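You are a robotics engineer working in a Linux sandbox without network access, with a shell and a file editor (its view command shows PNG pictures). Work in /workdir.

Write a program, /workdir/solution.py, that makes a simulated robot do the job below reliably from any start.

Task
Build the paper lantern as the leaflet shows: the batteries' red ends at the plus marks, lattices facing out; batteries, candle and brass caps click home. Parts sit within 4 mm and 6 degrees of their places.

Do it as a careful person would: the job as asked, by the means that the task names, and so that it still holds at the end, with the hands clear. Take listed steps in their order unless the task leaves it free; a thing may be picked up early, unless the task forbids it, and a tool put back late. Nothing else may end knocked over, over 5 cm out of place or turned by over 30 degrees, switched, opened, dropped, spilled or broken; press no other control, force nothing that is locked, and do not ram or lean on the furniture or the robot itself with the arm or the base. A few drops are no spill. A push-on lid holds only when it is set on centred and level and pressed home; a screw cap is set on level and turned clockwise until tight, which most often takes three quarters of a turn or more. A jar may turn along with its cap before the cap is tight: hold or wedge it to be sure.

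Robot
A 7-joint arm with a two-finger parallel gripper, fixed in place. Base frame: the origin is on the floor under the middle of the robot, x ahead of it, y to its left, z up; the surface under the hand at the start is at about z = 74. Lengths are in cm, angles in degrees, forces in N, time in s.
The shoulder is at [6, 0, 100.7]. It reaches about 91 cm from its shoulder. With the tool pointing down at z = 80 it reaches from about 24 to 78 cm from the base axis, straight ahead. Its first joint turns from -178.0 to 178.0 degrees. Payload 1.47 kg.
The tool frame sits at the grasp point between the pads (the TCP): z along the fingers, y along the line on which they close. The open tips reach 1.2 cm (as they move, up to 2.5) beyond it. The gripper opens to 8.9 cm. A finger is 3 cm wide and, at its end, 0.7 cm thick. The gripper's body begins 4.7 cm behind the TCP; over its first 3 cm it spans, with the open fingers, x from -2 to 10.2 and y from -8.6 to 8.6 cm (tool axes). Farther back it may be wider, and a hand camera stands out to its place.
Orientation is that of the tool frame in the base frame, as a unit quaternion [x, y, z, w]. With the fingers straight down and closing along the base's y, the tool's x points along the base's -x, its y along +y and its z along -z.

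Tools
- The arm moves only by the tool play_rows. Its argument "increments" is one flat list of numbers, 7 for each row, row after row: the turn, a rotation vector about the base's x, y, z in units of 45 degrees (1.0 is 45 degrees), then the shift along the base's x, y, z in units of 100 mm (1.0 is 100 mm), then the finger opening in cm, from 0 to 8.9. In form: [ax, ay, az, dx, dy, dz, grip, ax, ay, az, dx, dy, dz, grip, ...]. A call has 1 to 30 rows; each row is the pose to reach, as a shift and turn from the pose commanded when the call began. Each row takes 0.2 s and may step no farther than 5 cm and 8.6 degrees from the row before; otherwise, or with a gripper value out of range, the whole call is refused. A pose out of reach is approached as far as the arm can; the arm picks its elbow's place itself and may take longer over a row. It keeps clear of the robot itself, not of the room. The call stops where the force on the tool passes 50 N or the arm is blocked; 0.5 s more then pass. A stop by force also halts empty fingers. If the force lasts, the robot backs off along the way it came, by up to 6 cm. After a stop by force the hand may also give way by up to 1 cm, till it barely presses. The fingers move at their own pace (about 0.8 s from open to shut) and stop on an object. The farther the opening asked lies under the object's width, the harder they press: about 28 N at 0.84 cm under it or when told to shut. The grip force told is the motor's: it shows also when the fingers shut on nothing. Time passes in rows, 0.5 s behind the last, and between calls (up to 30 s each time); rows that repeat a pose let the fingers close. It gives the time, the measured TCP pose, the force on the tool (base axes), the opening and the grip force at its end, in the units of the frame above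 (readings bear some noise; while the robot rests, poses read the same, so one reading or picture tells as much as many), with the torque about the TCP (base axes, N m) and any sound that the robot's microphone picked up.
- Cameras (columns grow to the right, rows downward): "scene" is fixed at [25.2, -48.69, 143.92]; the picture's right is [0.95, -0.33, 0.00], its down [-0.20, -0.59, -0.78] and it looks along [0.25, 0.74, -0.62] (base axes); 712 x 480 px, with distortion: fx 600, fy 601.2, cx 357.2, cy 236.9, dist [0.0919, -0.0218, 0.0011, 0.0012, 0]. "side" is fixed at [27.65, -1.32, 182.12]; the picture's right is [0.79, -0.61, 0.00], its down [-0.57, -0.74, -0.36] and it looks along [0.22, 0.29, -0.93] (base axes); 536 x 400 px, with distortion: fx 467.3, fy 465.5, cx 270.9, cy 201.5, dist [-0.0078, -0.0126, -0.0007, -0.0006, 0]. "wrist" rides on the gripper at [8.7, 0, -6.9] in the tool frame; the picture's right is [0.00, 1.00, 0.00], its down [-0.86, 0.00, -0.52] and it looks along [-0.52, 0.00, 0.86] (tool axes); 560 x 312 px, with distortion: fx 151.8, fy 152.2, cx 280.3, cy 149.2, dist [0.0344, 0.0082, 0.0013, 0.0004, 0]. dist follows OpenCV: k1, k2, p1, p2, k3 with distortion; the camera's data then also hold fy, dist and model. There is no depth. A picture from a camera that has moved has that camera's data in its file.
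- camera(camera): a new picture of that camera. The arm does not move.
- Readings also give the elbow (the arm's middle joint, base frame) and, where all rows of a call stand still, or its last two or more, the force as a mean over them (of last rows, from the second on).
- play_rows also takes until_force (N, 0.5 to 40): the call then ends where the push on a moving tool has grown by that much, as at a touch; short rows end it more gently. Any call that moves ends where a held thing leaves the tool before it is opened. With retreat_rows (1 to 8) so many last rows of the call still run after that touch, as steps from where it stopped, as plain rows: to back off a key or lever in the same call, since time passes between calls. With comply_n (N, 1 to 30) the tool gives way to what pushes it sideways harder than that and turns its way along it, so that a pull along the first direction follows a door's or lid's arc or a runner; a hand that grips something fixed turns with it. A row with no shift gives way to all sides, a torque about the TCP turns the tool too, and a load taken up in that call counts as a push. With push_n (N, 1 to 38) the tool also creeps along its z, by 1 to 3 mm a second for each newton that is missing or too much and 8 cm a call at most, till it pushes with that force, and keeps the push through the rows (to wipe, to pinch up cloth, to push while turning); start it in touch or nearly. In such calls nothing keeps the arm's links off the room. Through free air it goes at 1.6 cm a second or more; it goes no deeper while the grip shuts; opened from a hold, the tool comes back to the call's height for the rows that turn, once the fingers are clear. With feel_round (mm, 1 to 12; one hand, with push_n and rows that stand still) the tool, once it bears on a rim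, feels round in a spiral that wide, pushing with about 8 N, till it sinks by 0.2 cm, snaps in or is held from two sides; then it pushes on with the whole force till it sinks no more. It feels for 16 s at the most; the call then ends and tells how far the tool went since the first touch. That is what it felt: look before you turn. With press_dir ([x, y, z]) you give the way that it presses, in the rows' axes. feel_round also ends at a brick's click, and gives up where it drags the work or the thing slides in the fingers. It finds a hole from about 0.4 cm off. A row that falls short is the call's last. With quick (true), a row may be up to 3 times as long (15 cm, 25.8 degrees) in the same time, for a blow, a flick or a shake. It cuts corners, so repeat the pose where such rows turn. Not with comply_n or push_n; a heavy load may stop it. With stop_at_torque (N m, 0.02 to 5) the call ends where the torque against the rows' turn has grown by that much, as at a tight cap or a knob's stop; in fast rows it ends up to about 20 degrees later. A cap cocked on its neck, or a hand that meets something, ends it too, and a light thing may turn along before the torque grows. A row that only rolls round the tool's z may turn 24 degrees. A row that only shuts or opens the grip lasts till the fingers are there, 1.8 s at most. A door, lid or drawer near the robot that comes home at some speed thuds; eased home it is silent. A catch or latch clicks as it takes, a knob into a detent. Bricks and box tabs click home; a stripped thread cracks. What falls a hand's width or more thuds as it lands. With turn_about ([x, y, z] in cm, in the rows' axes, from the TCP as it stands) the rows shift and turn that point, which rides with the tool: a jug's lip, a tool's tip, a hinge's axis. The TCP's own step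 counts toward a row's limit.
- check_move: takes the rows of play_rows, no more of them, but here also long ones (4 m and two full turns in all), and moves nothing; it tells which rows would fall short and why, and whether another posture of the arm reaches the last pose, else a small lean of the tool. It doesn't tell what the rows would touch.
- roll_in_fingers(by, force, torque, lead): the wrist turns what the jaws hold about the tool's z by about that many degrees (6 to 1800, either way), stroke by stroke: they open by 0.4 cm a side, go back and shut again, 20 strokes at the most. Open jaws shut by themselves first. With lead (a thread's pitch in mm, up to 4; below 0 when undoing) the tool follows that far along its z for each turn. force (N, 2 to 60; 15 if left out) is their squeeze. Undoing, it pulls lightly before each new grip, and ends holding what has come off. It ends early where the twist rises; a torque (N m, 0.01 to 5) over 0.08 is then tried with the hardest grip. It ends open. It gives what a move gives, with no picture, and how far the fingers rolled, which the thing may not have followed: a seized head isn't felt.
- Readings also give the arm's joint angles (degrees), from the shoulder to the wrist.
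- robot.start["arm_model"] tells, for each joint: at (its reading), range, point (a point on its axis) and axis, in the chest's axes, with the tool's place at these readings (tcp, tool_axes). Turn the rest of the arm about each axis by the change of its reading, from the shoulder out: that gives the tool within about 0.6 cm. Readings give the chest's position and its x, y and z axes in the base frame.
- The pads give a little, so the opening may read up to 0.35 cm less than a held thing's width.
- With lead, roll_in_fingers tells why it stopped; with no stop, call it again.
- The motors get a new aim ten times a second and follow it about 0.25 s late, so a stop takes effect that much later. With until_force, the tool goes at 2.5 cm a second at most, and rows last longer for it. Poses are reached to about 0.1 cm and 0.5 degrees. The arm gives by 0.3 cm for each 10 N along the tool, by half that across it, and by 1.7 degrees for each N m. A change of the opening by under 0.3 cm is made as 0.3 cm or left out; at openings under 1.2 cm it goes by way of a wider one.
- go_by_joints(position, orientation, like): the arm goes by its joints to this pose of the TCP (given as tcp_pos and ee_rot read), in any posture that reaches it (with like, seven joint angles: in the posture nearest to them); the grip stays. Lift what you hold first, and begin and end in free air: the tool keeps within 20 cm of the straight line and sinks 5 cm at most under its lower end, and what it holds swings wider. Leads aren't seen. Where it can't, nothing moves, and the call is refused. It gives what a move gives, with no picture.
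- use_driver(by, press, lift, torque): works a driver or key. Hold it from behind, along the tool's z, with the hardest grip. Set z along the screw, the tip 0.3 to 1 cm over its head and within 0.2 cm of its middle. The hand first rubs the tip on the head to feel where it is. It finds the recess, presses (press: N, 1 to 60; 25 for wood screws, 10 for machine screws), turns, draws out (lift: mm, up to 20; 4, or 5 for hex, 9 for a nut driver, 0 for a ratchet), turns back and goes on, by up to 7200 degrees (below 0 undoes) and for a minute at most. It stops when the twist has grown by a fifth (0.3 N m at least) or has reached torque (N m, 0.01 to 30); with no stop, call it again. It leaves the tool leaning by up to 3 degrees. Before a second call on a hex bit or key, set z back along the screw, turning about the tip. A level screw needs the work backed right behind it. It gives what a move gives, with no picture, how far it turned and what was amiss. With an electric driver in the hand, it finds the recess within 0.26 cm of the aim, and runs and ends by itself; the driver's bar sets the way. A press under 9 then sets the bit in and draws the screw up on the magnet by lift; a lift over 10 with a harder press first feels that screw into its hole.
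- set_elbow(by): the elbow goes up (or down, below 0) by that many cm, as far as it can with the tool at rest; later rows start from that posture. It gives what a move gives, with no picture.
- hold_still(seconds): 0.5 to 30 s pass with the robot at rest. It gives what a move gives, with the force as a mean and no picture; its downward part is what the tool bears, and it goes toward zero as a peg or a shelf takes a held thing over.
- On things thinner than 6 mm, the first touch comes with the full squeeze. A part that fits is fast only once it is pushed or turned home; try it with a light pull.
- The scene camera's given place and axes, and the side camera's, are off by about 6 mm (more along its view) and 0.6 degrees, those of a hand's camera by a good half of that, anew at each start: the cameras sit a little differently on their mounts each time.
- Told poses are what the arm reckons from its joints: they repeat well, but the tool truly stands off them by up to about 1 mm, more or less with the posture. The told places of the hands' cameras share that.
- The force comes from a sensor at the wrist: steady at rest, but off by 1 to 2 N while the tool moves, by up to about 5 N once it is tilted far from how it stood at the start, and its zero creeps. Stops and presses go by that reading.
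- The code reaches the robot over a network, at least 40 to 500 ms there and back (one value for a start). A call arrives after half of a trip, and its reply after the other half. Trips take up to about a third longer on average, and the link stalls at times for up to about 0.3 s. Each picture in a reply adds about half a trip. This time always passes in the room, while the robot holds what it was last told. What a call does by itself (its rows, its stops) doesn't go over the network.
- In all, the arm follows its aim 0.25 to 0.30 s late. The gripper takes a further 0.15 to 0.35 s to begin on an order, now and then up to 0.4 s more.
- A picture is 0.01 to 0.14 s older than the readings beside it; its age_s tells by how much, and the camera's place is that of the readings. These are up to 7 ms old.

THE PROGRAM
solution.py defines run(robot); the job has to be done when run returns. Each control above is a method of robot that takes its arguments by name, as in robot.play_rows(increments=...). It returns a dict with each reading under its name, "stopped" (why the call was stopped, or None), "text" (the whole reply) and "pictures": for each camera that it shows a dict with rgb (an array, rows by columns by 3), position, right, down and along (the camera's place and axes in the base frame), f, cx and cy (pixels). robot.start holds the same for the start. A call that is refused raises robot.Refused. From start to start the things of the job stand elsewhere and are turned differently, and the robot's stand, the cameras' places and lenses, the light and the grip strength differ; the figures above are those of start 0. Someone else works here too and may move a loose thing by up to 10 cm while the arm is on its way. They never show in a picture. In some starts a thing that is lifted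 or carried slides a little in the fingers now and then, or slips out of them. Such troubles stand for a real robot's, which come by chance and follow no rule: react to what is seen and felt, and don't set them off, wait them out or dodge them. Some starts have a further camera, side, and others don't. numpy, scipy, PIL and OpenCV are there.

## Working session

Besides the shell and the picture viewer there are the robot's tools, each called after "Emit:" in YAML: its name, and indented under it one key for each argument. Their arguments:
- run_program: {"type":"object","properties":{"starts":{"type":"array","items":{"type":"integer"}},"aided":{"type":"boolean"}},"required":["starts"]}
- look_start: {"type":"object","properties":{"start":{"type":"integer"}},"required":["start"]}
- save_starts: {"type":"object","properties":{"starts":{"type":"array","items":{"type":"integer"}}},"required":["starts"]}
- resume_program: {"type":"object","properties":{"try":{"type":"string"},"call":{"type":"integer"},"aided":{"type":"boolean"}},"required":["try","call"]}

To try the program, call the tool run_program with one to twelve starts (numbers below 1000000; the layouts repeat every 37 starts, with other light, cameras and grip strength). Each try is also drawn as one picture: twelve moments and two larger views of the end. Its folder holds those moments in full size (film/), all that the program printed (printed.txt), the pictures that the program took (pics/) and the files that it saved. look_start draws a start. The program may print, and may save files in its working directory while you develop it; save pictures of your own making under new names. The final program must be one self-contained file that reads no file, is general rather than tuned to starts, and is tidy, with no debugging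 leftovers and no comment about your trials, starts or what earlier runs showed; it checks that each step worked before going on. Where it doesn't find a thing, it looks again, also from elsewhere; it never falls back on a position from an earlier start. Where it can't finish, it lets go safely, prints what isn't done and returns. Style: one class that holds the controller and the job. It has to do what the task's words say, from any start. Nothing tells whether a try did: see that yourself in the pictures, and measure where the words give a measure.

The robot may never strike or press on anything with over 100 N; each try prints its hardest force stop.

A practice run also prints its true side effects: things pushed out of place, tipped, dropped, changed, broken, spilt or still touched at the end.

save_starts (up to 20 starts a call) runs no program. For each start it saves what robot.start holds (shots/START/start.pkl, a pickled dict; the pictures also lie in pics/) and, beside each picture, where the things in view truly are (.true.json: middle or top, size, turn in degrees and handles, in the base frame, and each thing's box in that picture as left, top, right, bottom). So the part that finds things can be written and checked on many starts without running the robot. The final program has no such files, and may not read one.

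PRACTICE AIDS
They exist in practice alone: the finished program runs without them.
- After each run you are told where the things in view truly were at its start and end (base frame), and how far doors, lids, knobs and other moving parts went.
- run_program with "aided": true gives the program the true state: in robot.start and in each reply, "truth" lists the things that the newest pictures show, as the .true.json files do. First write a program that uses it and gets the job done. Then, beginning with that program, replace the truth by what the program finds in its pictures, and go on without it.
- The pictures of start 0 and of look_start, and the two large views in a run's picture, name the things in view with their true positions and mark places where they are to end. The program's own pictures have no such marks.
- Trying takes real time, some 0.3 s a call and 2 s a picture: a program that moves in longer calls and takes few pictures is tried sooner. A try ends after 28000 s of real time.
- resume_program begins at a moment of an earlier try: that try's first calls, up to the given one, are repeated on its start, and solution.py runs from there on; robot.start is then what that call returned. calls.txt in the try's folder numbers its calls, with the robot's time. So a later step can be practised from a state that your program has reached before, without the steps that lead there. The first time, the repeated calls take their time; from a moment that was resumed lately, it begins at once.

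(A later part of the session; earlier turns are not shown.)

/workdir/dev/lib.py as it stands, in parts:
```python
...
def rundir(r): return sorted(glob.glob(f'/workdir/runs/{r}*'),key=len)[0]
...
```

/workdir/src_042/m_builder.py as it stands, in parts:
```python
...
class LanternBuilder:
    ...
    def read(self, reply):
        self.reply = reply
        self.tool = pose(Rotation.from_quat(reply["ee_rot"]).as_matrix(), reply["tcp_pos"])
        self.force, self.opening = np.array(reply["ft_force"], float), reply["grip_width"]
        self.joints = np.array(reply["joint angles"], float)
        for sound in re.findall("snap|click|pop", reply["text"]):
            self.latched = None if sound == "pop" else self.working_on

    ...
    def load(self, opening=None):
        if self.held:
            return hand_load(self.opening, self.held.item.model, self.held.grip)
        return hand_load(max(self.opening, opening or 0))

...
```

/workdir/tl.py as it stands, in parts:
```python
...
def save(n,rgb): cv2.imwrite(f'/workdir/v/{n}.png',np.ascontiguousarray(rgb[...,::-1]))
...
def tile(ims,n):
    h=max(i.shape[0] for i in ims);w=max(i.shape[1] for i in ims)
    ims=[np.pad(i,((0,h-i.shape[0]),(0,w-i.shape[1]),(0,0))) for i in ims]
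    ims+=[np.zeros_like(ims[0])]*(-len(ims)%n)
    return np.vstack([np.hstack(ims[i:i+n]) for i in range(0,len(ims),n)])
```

Emit:
run_program:
  starts: [115,116,117,118,119,120,121,122,123,124]

```text
start 115: the program ran to its end; ended at 1126 s after 648 calls; force stops 0; side effects: none; picture: runs/043_start115/film.png
truly, at the start (base frame, cm): lantern plinth middle [46.2, -14.2, 76.0], turned 92.0 degrees; grooved post middle [54.5, -31.3, 83.0], turned -93.0 degrees; grooved post middle [54.3, -37.8, 83.0], turned -93.0 degrees; grooved post middle [54.0, -44.3, 83.0], turned -93.0 degrees; grooved post middle [53.7, -50.8, 83.0], turned -93.0 degrees; cream lattice panel middle [46.2, 29.2, 80.7], turned -93.0 degrees; red lattice panel middle [45.4, 14.8, 80.7], turned -93.0 degrees; cream lattice panel middle [53.2, 28.8, 80.7], turned -93.0 degrees; red lattice panel middle [52.4, 14.4, 80.7], turned -93.0 degrees; top rail middle [34.0, -34.7, 75.4], turned -93.0 degrees; top rail middle [39.0, -34.9, 75.4], turned -93.0 degrees; top rail middle [44.0, -35.2, 75.4], turned -93.0 degrees; top rail middle [49.0, -35.4, 75.4], turned -93.0 degrees; lantern roof middle [34.9, 10.4, 77.1], turned -161.0 degrees; lantern battery middle [30.0, -52.1, 75.3], turned 9.0 degrees; lantern battery middle [40.0, -55.3, 75.3], turned -87.0 degrees
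truly, at the end (base frame, cm): lantern plinth middle [46.2, -14.2, 76.0], turned 92.0 degrees; grooved post middle [52.4, -20.0, 83.0], turned 92.0 degrees; grooved post middle [52.0, -8.0, 83.0], turned -178.0 degrees; grooved post middle [40.4, -20.4, 83.0], turned 2.0 degrees; grooved post middle [40.0, -8.4, 83.0], turned -88.0 degrees; cream lattice panel middle [46.7, 10.9, 80.2], turned -179.0 degrees; red lattice panel middle [45.1, 14.8, 80.7], turned -93.0 degrees; cream lattice panel middle [52.2, -14.1, 82.7], turned 92.0 degrees; red lattice panel middle [52.4, 14.4, 80.7], turned -93.0 degrees; top rail middle [34.0, -34.7, 75.4], turned -93.0 degrees; top rail middle [39.0, -34.9, 75.4], turned -93.0 degrees; top rail middle [44.0, -35.2, 75.4], turned -93.0 degrees; top rail middle [49.0, -35.4, 75.4], turned -93.0 degrees; lantern roof middle [34.9, 10.4, 77.1], turned -161.0 degrees; lantern battery middle [49.6, -14.2, 77.9], turned 92.0 degrees; lantern battery middle [42.8, -14.4, 77.9], turned 92.0 degrees
Stopped: a cream panel was not found again
Not done: cream panels, red panels, lower rails, upper rails, brass caps, roof

start 116: the program ran to its end; ended at 1125 s after 581 calls; force stops 0; side effects: none; picture: runs/043_start116/film.png
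truly, at the start (base frame, cm): lantern plinth middle [43.8, -13.7, 76.0], turned 93.0 degrees; grooved post middle [51.4, -30.9, 83.0], turned -91.0 degrees; grooved post middle [51.3, -37.4, 83.0], turned -91.0 degrees; grooved post middle [51.1, -43.9, 83.0], turned -91.0 degrees; grooved post middle [51.0, -50.4, 83.0], turned -91.0 degrees; cream lattice panel middle [47.1, 21.5, 80.7], turned -92.0 degrees; red lattice panel middle [46.6, 7.1, 80.7], turned -92.0 degrees; cream lattice panel middle [54.1, 21.3, 80.7], turned -92.0 degrees; red lattice panel middle [53.5, 6.9, 80.7], turned -92.0 degrees; top rail middle [29.7, -34.8, 75.4], turned -95.0 degrees; top rail middle [35.9, -34.9, 75.4], turned -91.0 degrees; top rail middle [40.9, -35.0, 75.4], turned -91.0 degrees; top rail middle [45.9, -35.1, 75.4], turned -91.0 degrees; lantern roof middle [33.7, 7.5, 77.1], turned -178.0 degrees; lantern battery middle [28.0, -59.5, 74.7], turned -89.0 degrees; lantern battery middle [29.4, -46.4, 75.5], turned 176.0 degrees
truly, at the end (base frame, cm): lantern plinth middle [43.8, -13.7, 76.0], turned 93.0 degrees; grooved post middle [50.1, -19.4, 83.1], turned 92.0 degrees; grooved post middle [49.6, -7.4, 83.1], turned -177.0 degrees; grooved post middle [38.1, -20.0, 83.1], turned 3.0 degrees; grooved post middle [37.5, -7.9, 83.1], turned -88.0 degrees; cream lattice panel middle [37.8, -14.0, 82.7], turned -87.0 degrees; red lattice panel middle [44.2, -19.7, 82.7], turned 3.0 degrees; cream lattice panel middle [49.8, -13.4, 82.7], turned 93.0 degrees; red lattice panel middle [43.6, -7.6, 82.7], turned -178.0 degrees; top rail middle [37.8, -13.9, 89.4], turned -88.0 degrees; top rail middle [49.8, -13.4, 89.4], turned -87.0 degrees; top rail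 middle [43.5, -7.7, 89.4], turned 3.0 degrees; top rail middle [44.1, -19.7, 89.4], turned 2.0 degrees; lantern roof middle [43.7, -13.7, 91.7], turned -178.0 degrees; lantern battery middle [40.4, -13.9, 77.9], turned 93.0 degrees; lantern battery middle [47.2, -13.6, 77.9], turned 93.0 degrees
The lantern is built.

start 117: the program ran to its end; ended at 1060 s after 566 calls; force stops 0; side effects: none; picture: runs/043_start117/film.png
truly, at the start (base frame, cm): lantern plinth middle [38.1, -2.4, 76.0], turned -33.0 degrees; grooved post middle [49.6, -26.7, 83.0], turned -95.0 degrees; grooved post middle [49.0, -33.2, 83.0], turned -95.0 degrees; grooved post middle [48.4, -39.6, 83.0], turned -95.0 degrees; grooved post middle [47.7, -46.1, 83.0], turned -95.0 degrees; cream lattice panel middle [42.4, 32.6, 80.7], turned -92.0 degrees; red lattice panel middle [41.8, 18.2, 80.7], turned -92.0 degrees; cream lattice panel middle [49.4, 32.3, 80.7], turned -92.0 degrees; red lattice panel middle [48.8, 17.9, 80.7], turned -92.0 degrees; top rail middle [23.2, -21.0, 74.6], turned -84.0 degrees; top rail middle [33.9, -29.5, 75.4], turned -95.0 degrees; top rail middle [38.8, -30.0, 75.4], turned -95.0 degrees; top rail middle [43.8, -30.5, 75.4], turned -95.0 degrees; lantern roof middle [27.9, 20.2, 77.1], turned -90.0 degrees; lantern battery middle [31.0, -48.1, 75.5], turned -43.0 degrees; lantern battery middle [29.4, -38.0, 75.5], turned 80.0 degrees
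truly, at the end (base frame, cm): lantern plinth middle [38.1, -2.4, 76.0], turned -33.0 degrees; grooved post middle [46.4, -0.7, 83.0], turned 147.0 degrees; grooved post middle [39.9, -10.7, 83.0], turned 57.0 degrees; grooved post middle [36.4, 5.9, 83.0], turned -123.0 degrees; grooved post middle [29.8, -4.2, 83.1], turned -33.0 degrees; cream lattice panel middle [34.9, -7.5, 82.7], turned -33.0 degrees; red lattice panel middle [43.2, -5.7, 82.7], turned 57.0 degrees; cream lattice panel middle [41.4, 2.5, 82.7], turned 147.0 degrees; red lattice panel middle [33.1, 0.8, 82.7], turned -122.0 degrees; top rail middle [34.9, -7.5, 89.4], turned -33.0 degrees; top rail middle [41.4, 2.6, 89.4], turned -33.0 degrees; top rail middle [33.1, 0.8, 89.4], turned 57.0 degrees; top rail middle [43.2, -5.7, 89.4], turned 57.0 degrees; lantern roof middle [38.1, -2.5, 91.7], turned -123.0 degrees; lantern battery middle [40.0, 0.4, 77.9], turned -33.0 degrees; lantern battery middle [36.4, -5.3, 77.9], turned -33.0 degrees
The lantern is built.

start 118: the program ran to its end; ended at 997 s after 543 calls; force stops 0; side effects: none; picture: runs/043_start118/film.png
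truly, at the start (base frame, cm): lantern plinth middle [42.8, 41.5, 76.0], turned -43.0 degrees; grooved post middle [59.0, 29.9, 83.0], turned -53.0 degrees; grooved post middle [62.9, 24.7, 83.0], turned -53.0 degrees; grooved post middle [66.8, 19.5, 83.0], turned -53.0 degrees; grooved post middle [70.7, 14.3, 83.0], turned -53.0 degrees; cream lattice panel middle [9.4, 68.2, 80.7], turned -38.0 degrees; red lattice panel middle [20.8, 59.4, 80.7], turned -38.0 degrees; cream lattice panel middle [13.7, 73.8, 80.7], turned -38.0 degrees; red lattice panel middle [25.1, 64.9, 80.7], turned -38.0 degrees; top rail middle [40.1, 20.1, 75.4], turned -40.0 degrees; top rail middle [49.3, 17.2, 75.4], turned -53.0 degrees; top rail middle [53.3, 20.2, 75.4], turned -53.0 degrees; top rail middle [57.3, 23.2, 75.4], turned -53.0 degrees; lantern roof middle [20.1, 46.9, 77.1], turned 147.0 degrees; lantern battery middle [57.2, 3.7, 75.9], turned -140.0 degrees; lantern battery middle [68.4, 1.9, 74.7], turned -110.0 degrees
truly, at the end (base frame, cm): lantern plinth middle [42.8, 41.5, 76.0], turned -43.0 degrees; grooved post middle [42.5, 50.0, 83.1], turned -133.0 degrees; grooved post middle [51.3, 41.8, 83.1], turned 137.0 degrees; grooved post middle [43.1, 33.0, 83.1], turned 47.0 degrees; grooved post middle [34.3, 41.2, 83.1], turned -43.0 degrees; cream lattice panel middle [38.7, 37.0, 82.7], turned -43.0 degrees; red lattice panel middle [47.2, 37.4, 82.7], turned 47.0 degrees; cream lattice panel middle [46.9, 45.8, 82.7], turned 137.0 degrees; red lattice panel middle [38.4, 45.6, 82.7], turned -133.0 degrees; top rail middle [38.7, 37.1, 89.4], turned 137.0 degrees; top rail middle [46.9, 45.9, 89.4], turned 137.0 degrees; top rail middle [47.2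, 37.4, 89.4], turned 47.0 degrees; top rail middle [38.5, 45.5, 89.4], turned 47.0 degrees; lantern roof middle [42.8, 41.3, 91.7], turned 137.0 degrees; lantern battery middle [40.5, 39.0, 77.9], turned -43.0 degrees; lantern battery middle [45.2, 43.9, 77.9], turned -43.0 degrees
The lantern is built.

start 119: the program ran to its end; ended at 929 s after 519 calls; force stops 0; side effects: none; picture: runs/043_start119/film.png
truly, at the start (base frame, cm): lantern plinth middle [40.7, -11.5, 76.0], turned 102.0 degrees; grooved post middle [47.9, -28.2, 83.0], turned -87.0 degrees; grooved post middle [48.3, -34.7, 83.0], turned -87.0 degrees; grooved post middle [48.6, -41.2, 83.0], turned -87.0 degrees; grooved post middle [48.9, -47.6, 83.0], turned -87.0 degrees; cream lattice panel middle [40.3, 29.4, 80.7], turned -87.0 degrees; red lattice panel middle [41.0, 15.1, 80.7], turned -87.0 degrees; cream lattice panel middle [47.3, 29.8, 80.7], turned -87.0 degrees; red lattice panel middle [48.0, 15.4, 80.7], turned -87.0 degrees; top rail middle [27.7, -26.1, 75.4], turned 96.0 degrees; top rail middle [32.8, -33.3, 75.4], turned -87.0 degrees; top rail middle [37.8, -33.0, 75.4], turned -87.0 degrees; top rail middle [42.7, -32.7, 75.4], turned -87.0 degrees; lantern roof middle [32.8, 7.0, 77.1], turned -170.0 degrees; lantern battery middle [41.4, -53.9, 75.2], turned 74.0 degrees; lantern battery middle [24.6, -39.8, 75.2], turned -159.0 degrees
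truly, at the end (base frame, cm): lantern plinth middle [40.7, -11.5, 76.0], turned 102.0 degrees; grooved post middle [47.9, -16.1, 83.0], turned 102.0 degrees; grooved post middle [45.3, -4.3, 83.0], turned -168.0 degrees; grooved post middle [36.1, -18.6, 83.1], turned 12.0 degrees; grooved post middle [33.6, -6.9, 83.0], turned -78.0 degrees; cream lattice panel middle [34.9, -12.7, 82.7], turned -78.0 degrees; red lattice panel middle [42.1, -17.3, 82.7], turned 12.0 degrees; cream lattice panel middle [46.6, -10.2, 82.7], turned 102.0 degrees; red lattice panel middle [39.5, -5.5, 82.7], turned -168.0 degrees; top rail middle [34.9, -12.7, 89.4], turned 102.0 degrees; top rail middle [46.6, -10.3, 89.4], turned -78.0 degrees; top rail middle [39.5, -5.6, 89.4], turned 12.0 degrees; top rail middle [42.0, -17.3, 89.4], turned 12.0 degrees; lantern roof middle [40.7, -11.4, 91.7], turned -168.0 degrees; lantern battery middle [37.4, -12.2, 77.9], turned 102.0 degrees; lantern battery middle [44.1, -10.8, 78.0], turned 102.0 degrees
The lantern is built.

start 120: the program ran to its end; ended at 1106 s after 584 calls; force stops 0; side effects: none; picture: runs/043_start120/film.png
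truly, at the start (base frame, cm): lantern plinth middle [35.4, 23.3, 76.0], turned 129.0 degrees; grooved post middle [62.1, 20.3, 83.0], turned -44.0 degrees; grooved post middle [66.8, 15.8, 83.0], turned -44.0 degrees; grooved post middle [71.5, 11.3, 83.0], turned -44.0 degrees; grooved post middle [76.2, 6.8, 83.0], turned -44.0 degrees; cream lattice panel middle [15.2, 58.0, 80.7], turned -43.0 degrees; red lattice panel middle [25.7, 48.1, 80.7], turned -43.0 degrees; cream lattice panel middle [20.0, 63.1, 80.7], turned -43.0 degrees; red lattice panel middle [30.5, 53.2, 80.7], turned -43.0 degrees; top rail middle [45.9, 5.9, 75.4], turned 152.0 degrees; top rail middle [54.6, 6.2, 75.4], turned -44.0 degrees; top rail middle [58.0, 9.9, 75.4], turned -44.0 degrees; top rail middle [61.5, 13.5, 75.4], turned -44.0 degrees; lantern roof middle [21.1, 37.2, 77.1], turned 138.0 degrees; lantern battery middle [79.9, -5.6, 74.7], turned -147.0 degrees; lantern battery middle [66.0, -3.8, 75.9], turned -44.0 degrees
truly, at the end (base frame, cm): lantern plinth middle [35.4, 23.3, 76.0], turned 129.0 degrees; grooved post middle [36.4, 31.8, 83.0], turned -141.0 degrees; grooved post middle [43.9, 22.4, 83.1], turned 129.0 degrees; grooved post middle [34.5, 14.9, 83.0], turned 38.0 degrees; grooved post middle [27.0, 24.3, 83.0], turned -52.0 degrees; cream lattice panel middle [30.7, 19.6, 82.7], turned -52.0 degrees; red lattice panel middle [39.2, 18.7, 82.7], turned 39.0 degrees; cream lattice panel middle [40.1, 27.1, 82.7], turned 128.0 degrees; red lattice panel middle [31.7, 28.1, 82.7], turned -142.0 degrees; top rail middle [30.8, 19.6, 89.4], turned 128.0 degrees; top rail middle [40.1, 27.1, 89.4], turned -51.0 degrees; top rail middle [31.7,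 28.0, 89.4], turned 38.0 degrees; top rail middle [39.2, 18.6, 89.4], turned 39.0 degrees; lantern roof middle [35.4, 23.2, 91.7], turned 128.0 degrees; lantern battery middle [32.8, 21.1, 77.9], turned 129.0 degrees; lantern battery middle [38.1, 25.4, 77.9], turned 129.0 degrees
The lantern is built.

start 121: the program ran to its end; ended at 1194 s after 581 calls; force stops 0; side effects: none; picture: runs/043_start121/film.png
truly, at the start (base frame, cm): lantern plinth middle [47.4, -0.9, 76.0], turned 179.0 degrees; grooved post middle [53.0, -18.8, 83.0], turned -88.0 degrees; grooved post middle [53.2, -25.3, 83.0], turned -88.0 degrees; grooved post middle [53.4, -31.8, 83.0], turned -88.0 degrees; grooved post middle [53.6, -38.3, 83.0], turned -88.0 degrees; cream lattice panel middle [45.7, 37.2, 80.7], turned -80.0 degrees; red lattice panel middle [48.2, 23.0, 80.7], turned -80.0 degrees; cream lattice panel middle [52.6, 38.4, 80.7], turned -80.0 degrees; red lattice panel middle [55.1, 24.3, 80.7], turned -80.0 degrees; top rail middle [32.7, -23.8, 75.4], turned -88.0 degrees; top rail middle [37.5, -25.5, 75.4], turned 84.0 degrees; top rail middle [42.7, -23.5, 75.4], turned -88.0 degrees; top rail middle [47.7, -23.3, 75.4], turned -88.0 degrees; lantern roof middle [36.3, 17.0, 77.1], turned 45.0 degrees; lantern battery middle [48.7, -34.6, 75.5], turned -176.0 degrees; lantern battery middle [36.5, -44.2, 75.3], turned 94.0 degrees
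truly, at the end (base frame, cm): lantern plinth middle [47.4, -0.9, 76.0], turned 179.0 degrees; grooved post middle [53.6, 5.0, 83.0], turned 179.0 degrees; grooved post middle [53.3, -7.0, 83.0], turned 89.0 degrees; grooved post middle [41.4, -6.8, 83.0], turned -1.0 degrees; grooved post middle [41.6, 5.3, 83.0], turned -91.0 degrees; cream lattice panel middle [47.4, -6.9, 82.7], turned -1.0 degrees; red lattice panel middle [53.4, -1.0, 82.7], turned 89.0 degrees; cream lattice panel middle [47.6, 5.1, 82.7], turned 179.0 degrees; red lattice panel middle [41.5, -0.7, 82.7], turned -91.0 degrees; top rail middle [47.6, 5.2, 89.4], turned -1.0 degrees; top rail middle [47.4, -6.9, 89.4], turned 179.0 degrees; top rail middle [41.5, -0.7, 89.4], turned -91.0 degrees; top rail middle [53.5, -1.0, 89.4], turned -91.0 degrees; lantern roof middle [47.5, -0.9, 91.7], turned -1.0 degrees; lantern battery middle [47.5, -4.3, 78.0], turned 179.0 degrees; lantern battery middle [47.6, 2.5, 77.9], turned 179.0 degrees
The lantern is built.

start 122: the program ran to its end; ended at 1361 s after 639 calls; force stops 0; side effects: none; picture: runs/043_start122/film.png
truly, at the start (base frame, cm): lantern plinth middle [50.1, 4.2, 76.0], turned 44.0 degrees; grooved post middle [52.0, -15.0, 83.0], turned -90.0 degrees; grooved post middle [52.0, -21.5, 83.0], turned -90.0 degrees; grooved post middle [52.0, -28.0, 83.0], turned -90.0 degrees; grooved post middle [52.0, -34.5, 83.0], turned -90.0 degrees; cream lattice panel middle [44.1, 44.2, 80.7], turned -89.0 degrees; red lattice panel middle [44.3, 29.8, 80.7], turned -89.0 degrees; cream lattice panel middle [51.1, 44.3, 80.7], turned -89.0 degrees; red lattice panel middle [51.3, 29.9, 80.7], turned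 -89.0 degrees; top rail middle [28.8, -22.2, 75.2], turned 87.0 degrees; top rail middle [36.6, -19.3, 75.4], turned -90.0 degrees; top rail middle [41.6, -19.3, 75.4], turned -90.0 degrees; top rail middle [46.6, -19.3, 75.4], turned -90.0 degrees; lantern roof middle [34.1, 23.0, 77.1], turned 92.0 degrees; lantern battery middle [31.0, -10.1, 75.5], turned -166.0 degrees; lantern battery middle [37.3, -40.2, 74.7], turned 176.0 degrees
truly, at the end (base frame, cm): lantern plinth middle [50.1, 4.2, 76.0], turned 44.0 degrees; grooved post middle [50.3, 12.7, 83.1], turned -136.0 degrees; grooved post middle [50.1, -4.2, 83.0], turned 44.0 degrees; grooved post middle [41.7, 4.3, 83.1], turned -46.0 degrees; cream lattice panel middle [54.4, 0.0, 82.7], turned 44.0 degrees; red lattice panel middle [45.9, 0.0, 82.7], turned -46.0 degrees; cream lattice panel middle [46.0, 8.6, 82.7], turned -136.0 degrees; red lattice panel middle [54.5, 8.4, 82.7], turned 134.0 degrees; top rail middle [46.0, 8.5, 89.4], turned -136.0 degrees; top rail middle [54.4, 0.0, 89.4], turned 44.0 degrees; top rail middle [45.9, 0.0, 89.4], turned -45.0 degrees; top rail middle [54.5, 8.5, 89.4], turned -46.0 degrees; lantern roof middle [50.2, 4.3, 91.7], turned 44.0 degrees; lantern battery middle [52.6, 1.9, 77.9], turned 44.0 degrees; lantern battery middle [47.8, 6.7, 77.9], turned 44.0 degrees; electric candle middle [50.1, 4.2, 79.9], turned -88.0 degrees
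The lantern is built.

start 123: the program ran to its end; ended at 1212 s after 552 calls; force stops 0; side effects: none; picture: runs/043_start123/film.png
truly, at the start (base frame, cm): lantern plinth middle [41.6, 38.1, 76.0], turned -157.0 degrees; grooved post middle [60.8, 30.0, 83.0], turned -45.0 degrees; grooved post middle [65.4, 25.5, 83.0], turned -45.0 degrees; grooved post middle [70.0, 20.9, 83.0], turned -45.0 degrees; grooved post middle [74.7, 16.3, 83.0], turned -45.0 degrees; cream lattice panel middle [9.0, 70.0, 80.7], turned -37.0 degrees; red lattice panel middle [20.5, 61.4, 80.7], turned -37.0 degrees; cream lattice panel middle [13.1, 75.6, 80.7], turned -37.0 degrees; red lattice panel middle [24.7, 67.1, 80.7], turned -37.0 degrees; top rail middle [49.5, 12.5, 75.4], turned -45.0 degrees; top rail middle [53.0, 16.1, 75.4], turned -45.0 degrees; top rail middle [56.5, 19.6, 75.4], turned -45.0 degrees; top rail middle [60.1, 23.2, 75.4], turned -45.0 degrees; lantern roof middle [17.4, 47.6, 77.1], turned -135.0 degrees; lantern battery middle [48.9, 4.7, 74.7], turned 141.0 degrees; lantern battery middle [71.6, 7.7, 75.5], turned -123.0 degrees
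truly, at the end (base frame, cm): lantern plinth middle [41.6, 38.1, 76.0], turned -157.0 degrees; grooved post middle [44.8, 46.0, 83.0], turned -157.0 degrees; grooved post middle [49.5, 35.0, 83.1], turned 113.0 degrees; grooved post middle [33.8, 41.3, 83.0], turned -67.0 degrees; grooved post middle [38.5, 30.3, 83.1], turned 23.0 degrees; cream lattice panel middle [44.1, 32.6, 82.7], turned 23.0 degrees; red lattice panel middle [47.1, 40.6, 82.7], turned 113.0 degrees; cream lattice panel middle [39.3, 43.7, 82.7], turned -157.0 degrees; red lattice panel middle [36.1, 35.8, 82.7], turned -66.0 degrees; top rail middle [44.0, 32.7, 89.4], turned 23.0 degrees; top rail middle [39.3, 43.7, 89.4], turned 23.0 degrees; top rail middle [36.1, 35.8, 89.4], turned 113.0 degrees; top rail middle [47.2, 40.5, 89.4], turned 113.0 degrees; lantern roof middle [41.7, 38.2, 91.7], turned -157.0 degrees; lantern battery middle [43.1, 35.1, 77.9], turned -157.0 degrees; lantern battery middle [40.4, 41.3, 77.9], turned -157.0 degrees
The lantern is built.

start 124: the program ran to its end; ended at 1918 s after 1078 calls; force stops 0; side effects: none; picture: runs/043_start124/film.png
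truly, at the start (base frame, cm): lantern plinth middle [43.2, 41.2, 76.0], turned -58.0 degrees; grooved post middle [61.2, 31.0, 83.0], turned -50.0 degrees; grooved post middle [65.4, 26.1, 83.0], turned -50.0 degrees; grooved post middle [69.6, 21.1, 83.0], turned -50.0 degrees; grooved post middle [73.8, 16.1, 83.0], turned -50.0 degrees; cream lattice panel middle [14.6, 67.9, 80.7], turned -48.0 degrees; red lattice panel middle [24.2, 57.2, 80.7], turned -48.0 degrees; cream lattice panel middle [19.9, 72.6, 80.7], turned -48.0 degrees; red lattice panel middle [29.4, 61.8, 80.7], turned -48.0 degrees; top rail middle [48.4, 14.6, 75.4], turned -50.0 degrees; top rail middle [52.2, 17.8, 75.4], turned -50.0 degrees; top rail middle [56.0, 21.1, 75.4], turned -50.0 degrees; top rail middle [59.8, 24.3, 75.4], turned -50.0 degrees; lantern roof middle [13.1, 48.5, 77.1], turned -84.0 degrees; lantern battery middle [53.0, 2.9, 75.1], turned -120.0 degrees; lantern battery middle [69.7, 5.7, 74.7], turned -136.0 degrees
truly, at the end (base frame, cm): lantern plinth middle [43.2, 41.2, 76.0], turned -58.0 degrees; grooved post middle [45.1, 49.4, 83.0], turned -147.0 degrees; grooved post middle [51.5, 39.3, 83.0], turned 123.0 degrees; grooved post middle [34.9, 43.0, 83.0], turned -58.0 degrees; grooved post middle [41.4, 32.9, 83.0], turned 32.0 degrees; cream lattice panel middle [48.3, 44.3, 82.7], turned 123.0 degrees; red lattice panel middle [46.5, 36.1, 82.7], turned 32.0 degrees; cream lattice panel middle [38.1, 37.9, 82.7], turned -58.0 degrees; red lattice panel middle [40.0, 46.2, 82.7], turned -147.0 degrees; top rail middle [38.2, 37.9, 89.4], turned 122.0 degrees; top rail middle [48.4, 44.3, 89.4], turned 123.0 degrees; top rail middle [51.0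, 41.9, 91.0], turned 31.0 degrees; top rail middle [40.1, 46.2, 89.4], turned 32.0 degrees; lantern roof middle [55.9, 18.1, 77.1], turned 26.0 degrees; lantern battery middle [40.3, 39.4, 77.9], turned -58.0 degrees; lantern battery middle [46.0, 43.1, 77.9], turned -58.0 degrees
Stopped: the roof are not all in place
Not done: roof
```

```bash
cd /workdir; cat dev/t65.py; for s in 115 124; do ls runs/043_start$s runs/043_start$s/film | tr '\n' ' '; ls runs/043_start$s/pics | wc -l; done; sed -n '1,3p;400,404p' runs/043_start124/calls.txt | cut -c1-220
```

```text
exec(open('/workdir/dev/lib.py').read())
fs=sorted(glob.glob(rundir(sys.argv[1])+'/pics/*wrist.png')); a,b,c=map(int,sys.argv[2:5]); ims=[]
for f in fs[a:b or None:c]:
    im=cv2.imread(f)[...,::-1].copy(); im=(255*(im/255)**.8).astype(np.uint8); p=_js.load(open(f[:-3]+'json'))
    cv2.putText(im,f.split('/')[-1][:3]+' '+str(np.round(p['position']).astype(int).tolist()),(3,16),0,.55,(255,255,255),2); ims.append(im)
save('t1',tile(ims,3))
runs/043_start115: calls.txt film film.png pics printed.txt solution.py  runs/043_start115/film: 00_0s.png 01_41s.png 02_99s.png 03_140s.png 04_204s.png 05_287s.png 06_361s.png 07_503s.png 08_692s.png 09_858s.png 10_1005s.png 11_1126s.png 514
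runs/043_start124: calls.txt film film.png pics printed.txt solution.py  runs/043_start124/film: 00_0s.png 01_67s.png 02_120s.png 03_187s.png 04_301s.png 05_470s.png 06_649s.png 07_856s.png 08_1054s.png 09_1304s.png 10_1610s.png 11_1918s.png 546
1 1.4 s play_rows
2 5.5 s play_rows
3 9.5 s play_rows
400 766.2 s play_rows
401 767.7 s play_rows
402 769.7 s play_rows
403 776.4 s play_rows
404 777.9 s play_rows
```

View /workdir/runs/043_start124/film.png

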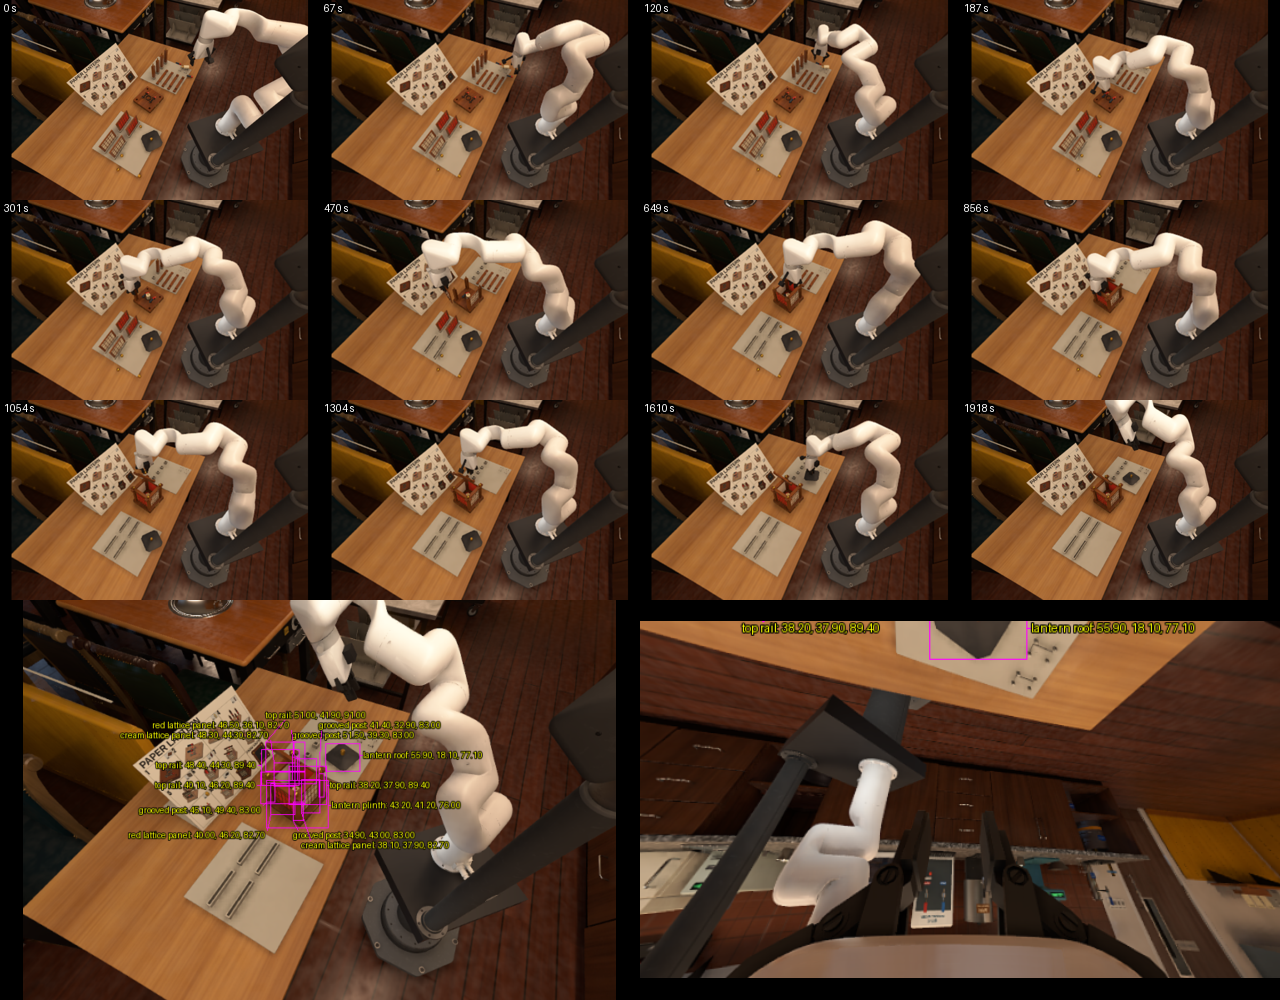

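View /workdir/runs/043_start115/film.png

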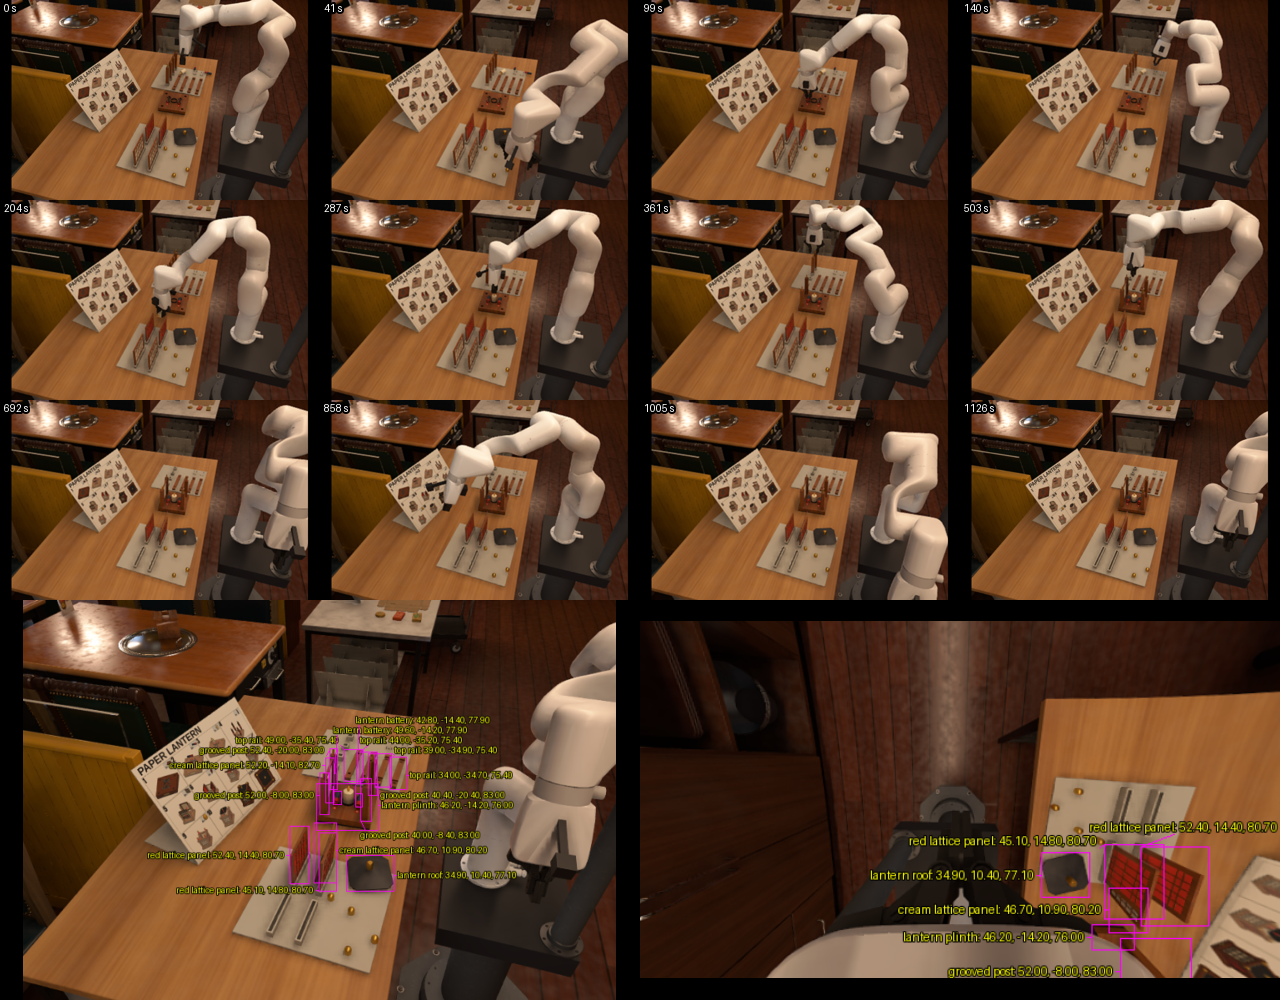

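```bash
cd /workdir && cat > dev/t74.py <<'EOF'
"wrist pictures between two times"
exec(open('/workdir/dev/lib.py').read())
run=sys.argv[1]; t0,t1,step=map(int,sys.argv[2:5]); d=rundir(run)
calls=[l.split() for l in open(d+'/calls.txt')]; times=[]; t=0
for c in calls:
    try: t=float(c[1])
    except ValueError: pass
    if c[-1]=='camera': times.append((int(c[0]),t))
fs=sorted(glob.glob(d+'/pics/*wrist.png')); print(len(fs),len(times),len(calls)); off=len(fs)-len(times); ims=[]
for f,(n,t) in list(zip(fs[off:],times)):
    if t0<=t<=t1:
        im=cv2.imread(f)[...,::-1].copy(); im=(255*(im/255)**.75).astype(np.uint8); p=_js.load(open(f[:-3]+'json'))
        im=im[:230,90:470].copy(); cv2.putText(im,f'{n} {t:.0f}s '+str(np.round(p['position']).astype(int).tolist()),(3,14),0,.5,(255,255,255),2); ims.append(im)
print(len(ims)); save('t1',tile(ims[::step],4))
EOF
python dev/t74.py 043_start124 640 1080 2
```

```text
271 270 1078
53
```

View /workdir/v/t1.png

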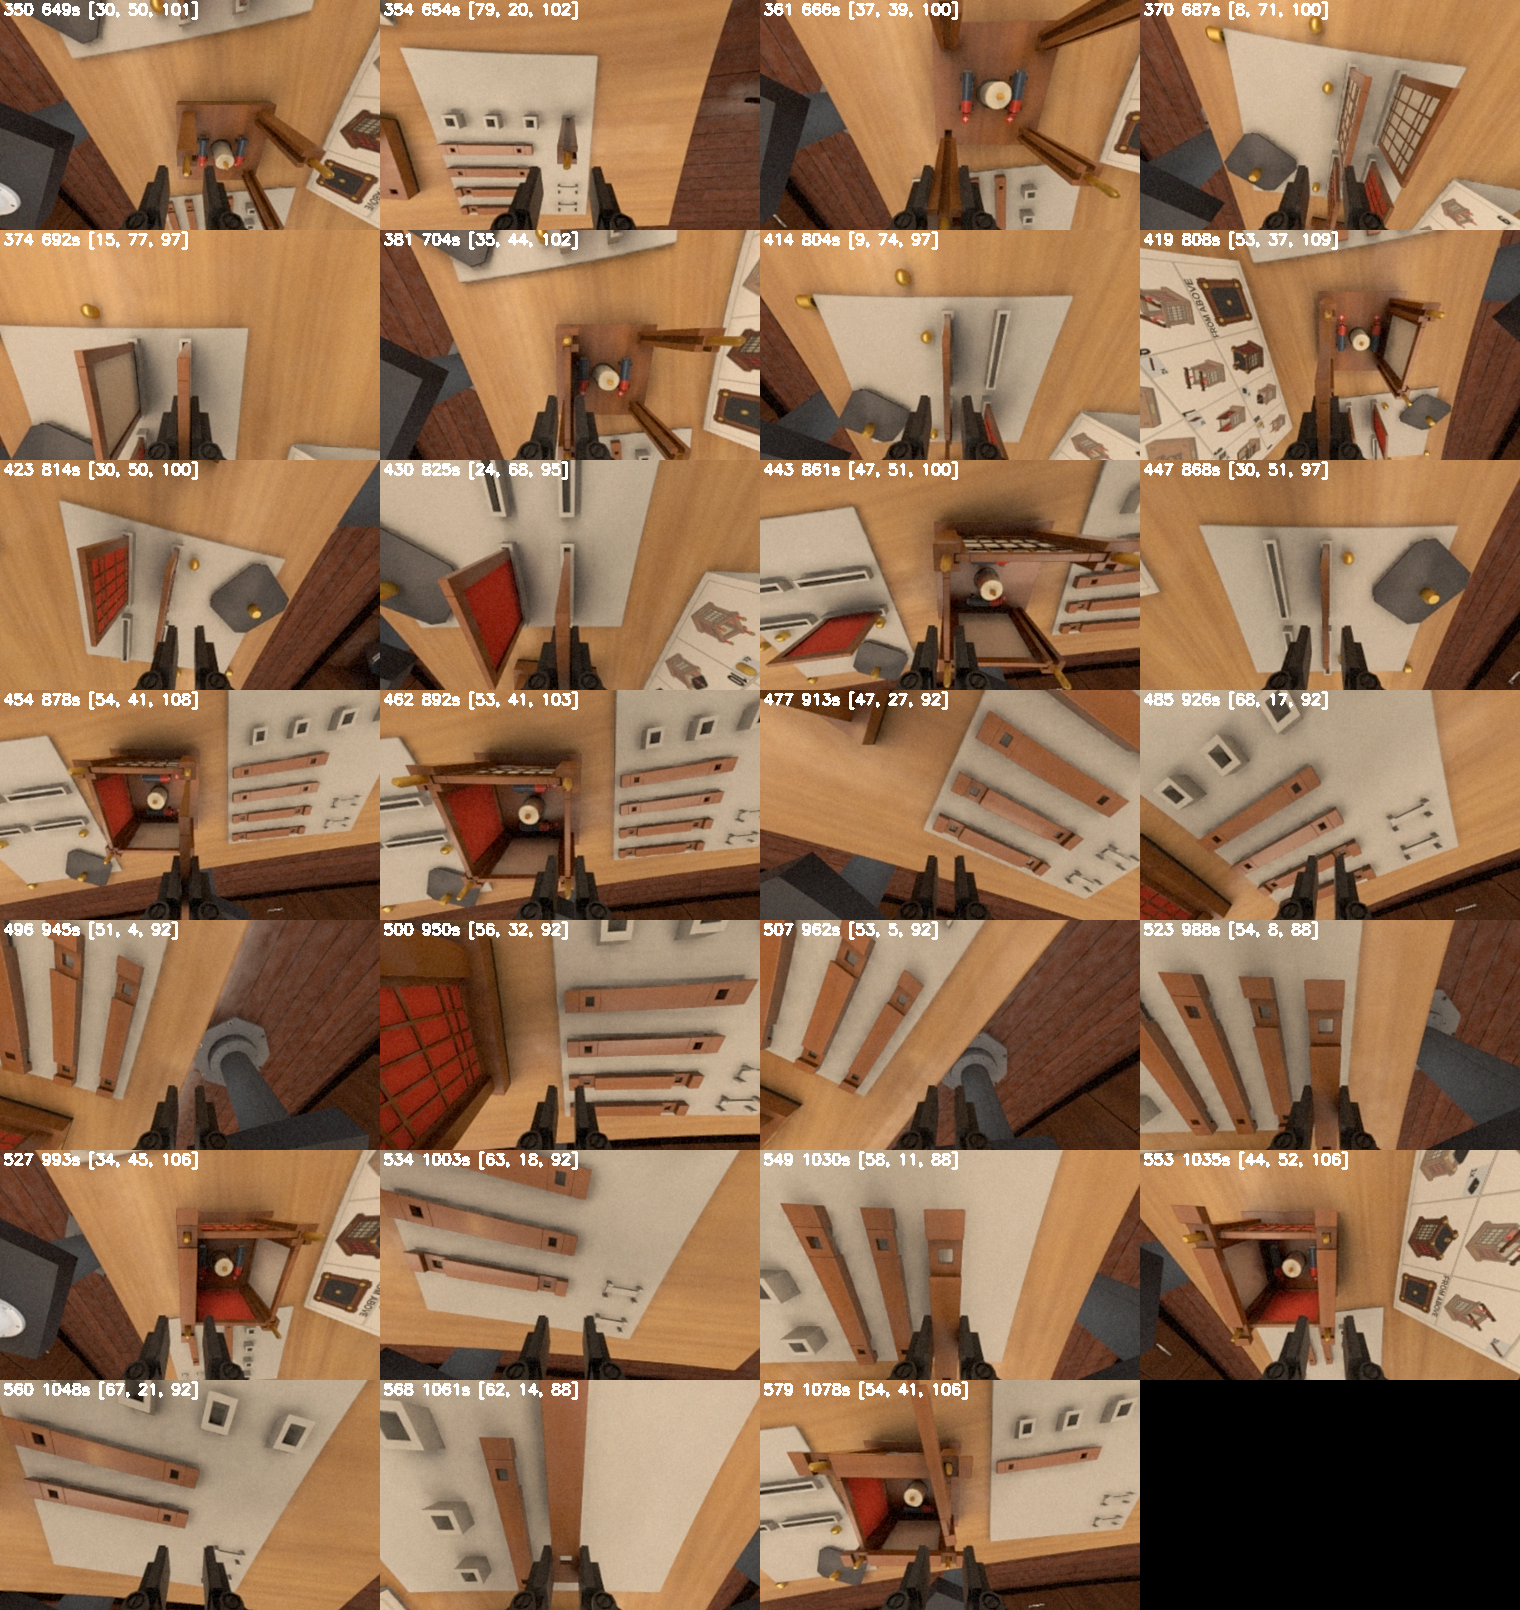

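```bash
cd /workdir && python dev/t74.py 043_start124 1040 1130 1; ls runs/043_start124/pics | sed -n '1,8p' | tr '\n' ' '; awk '{print $NF}' runs/043_start124/calls.txt | sort | uniq -c
```

```text
271 270 1078
13
000_scene.json 000_scene.png 000_side.json 000_side.png 000_wrist.json 000_wrist.png 005_wrist.json 005_wrist.png     270 camera
      3 go_by_joints
    805 play_rows
```

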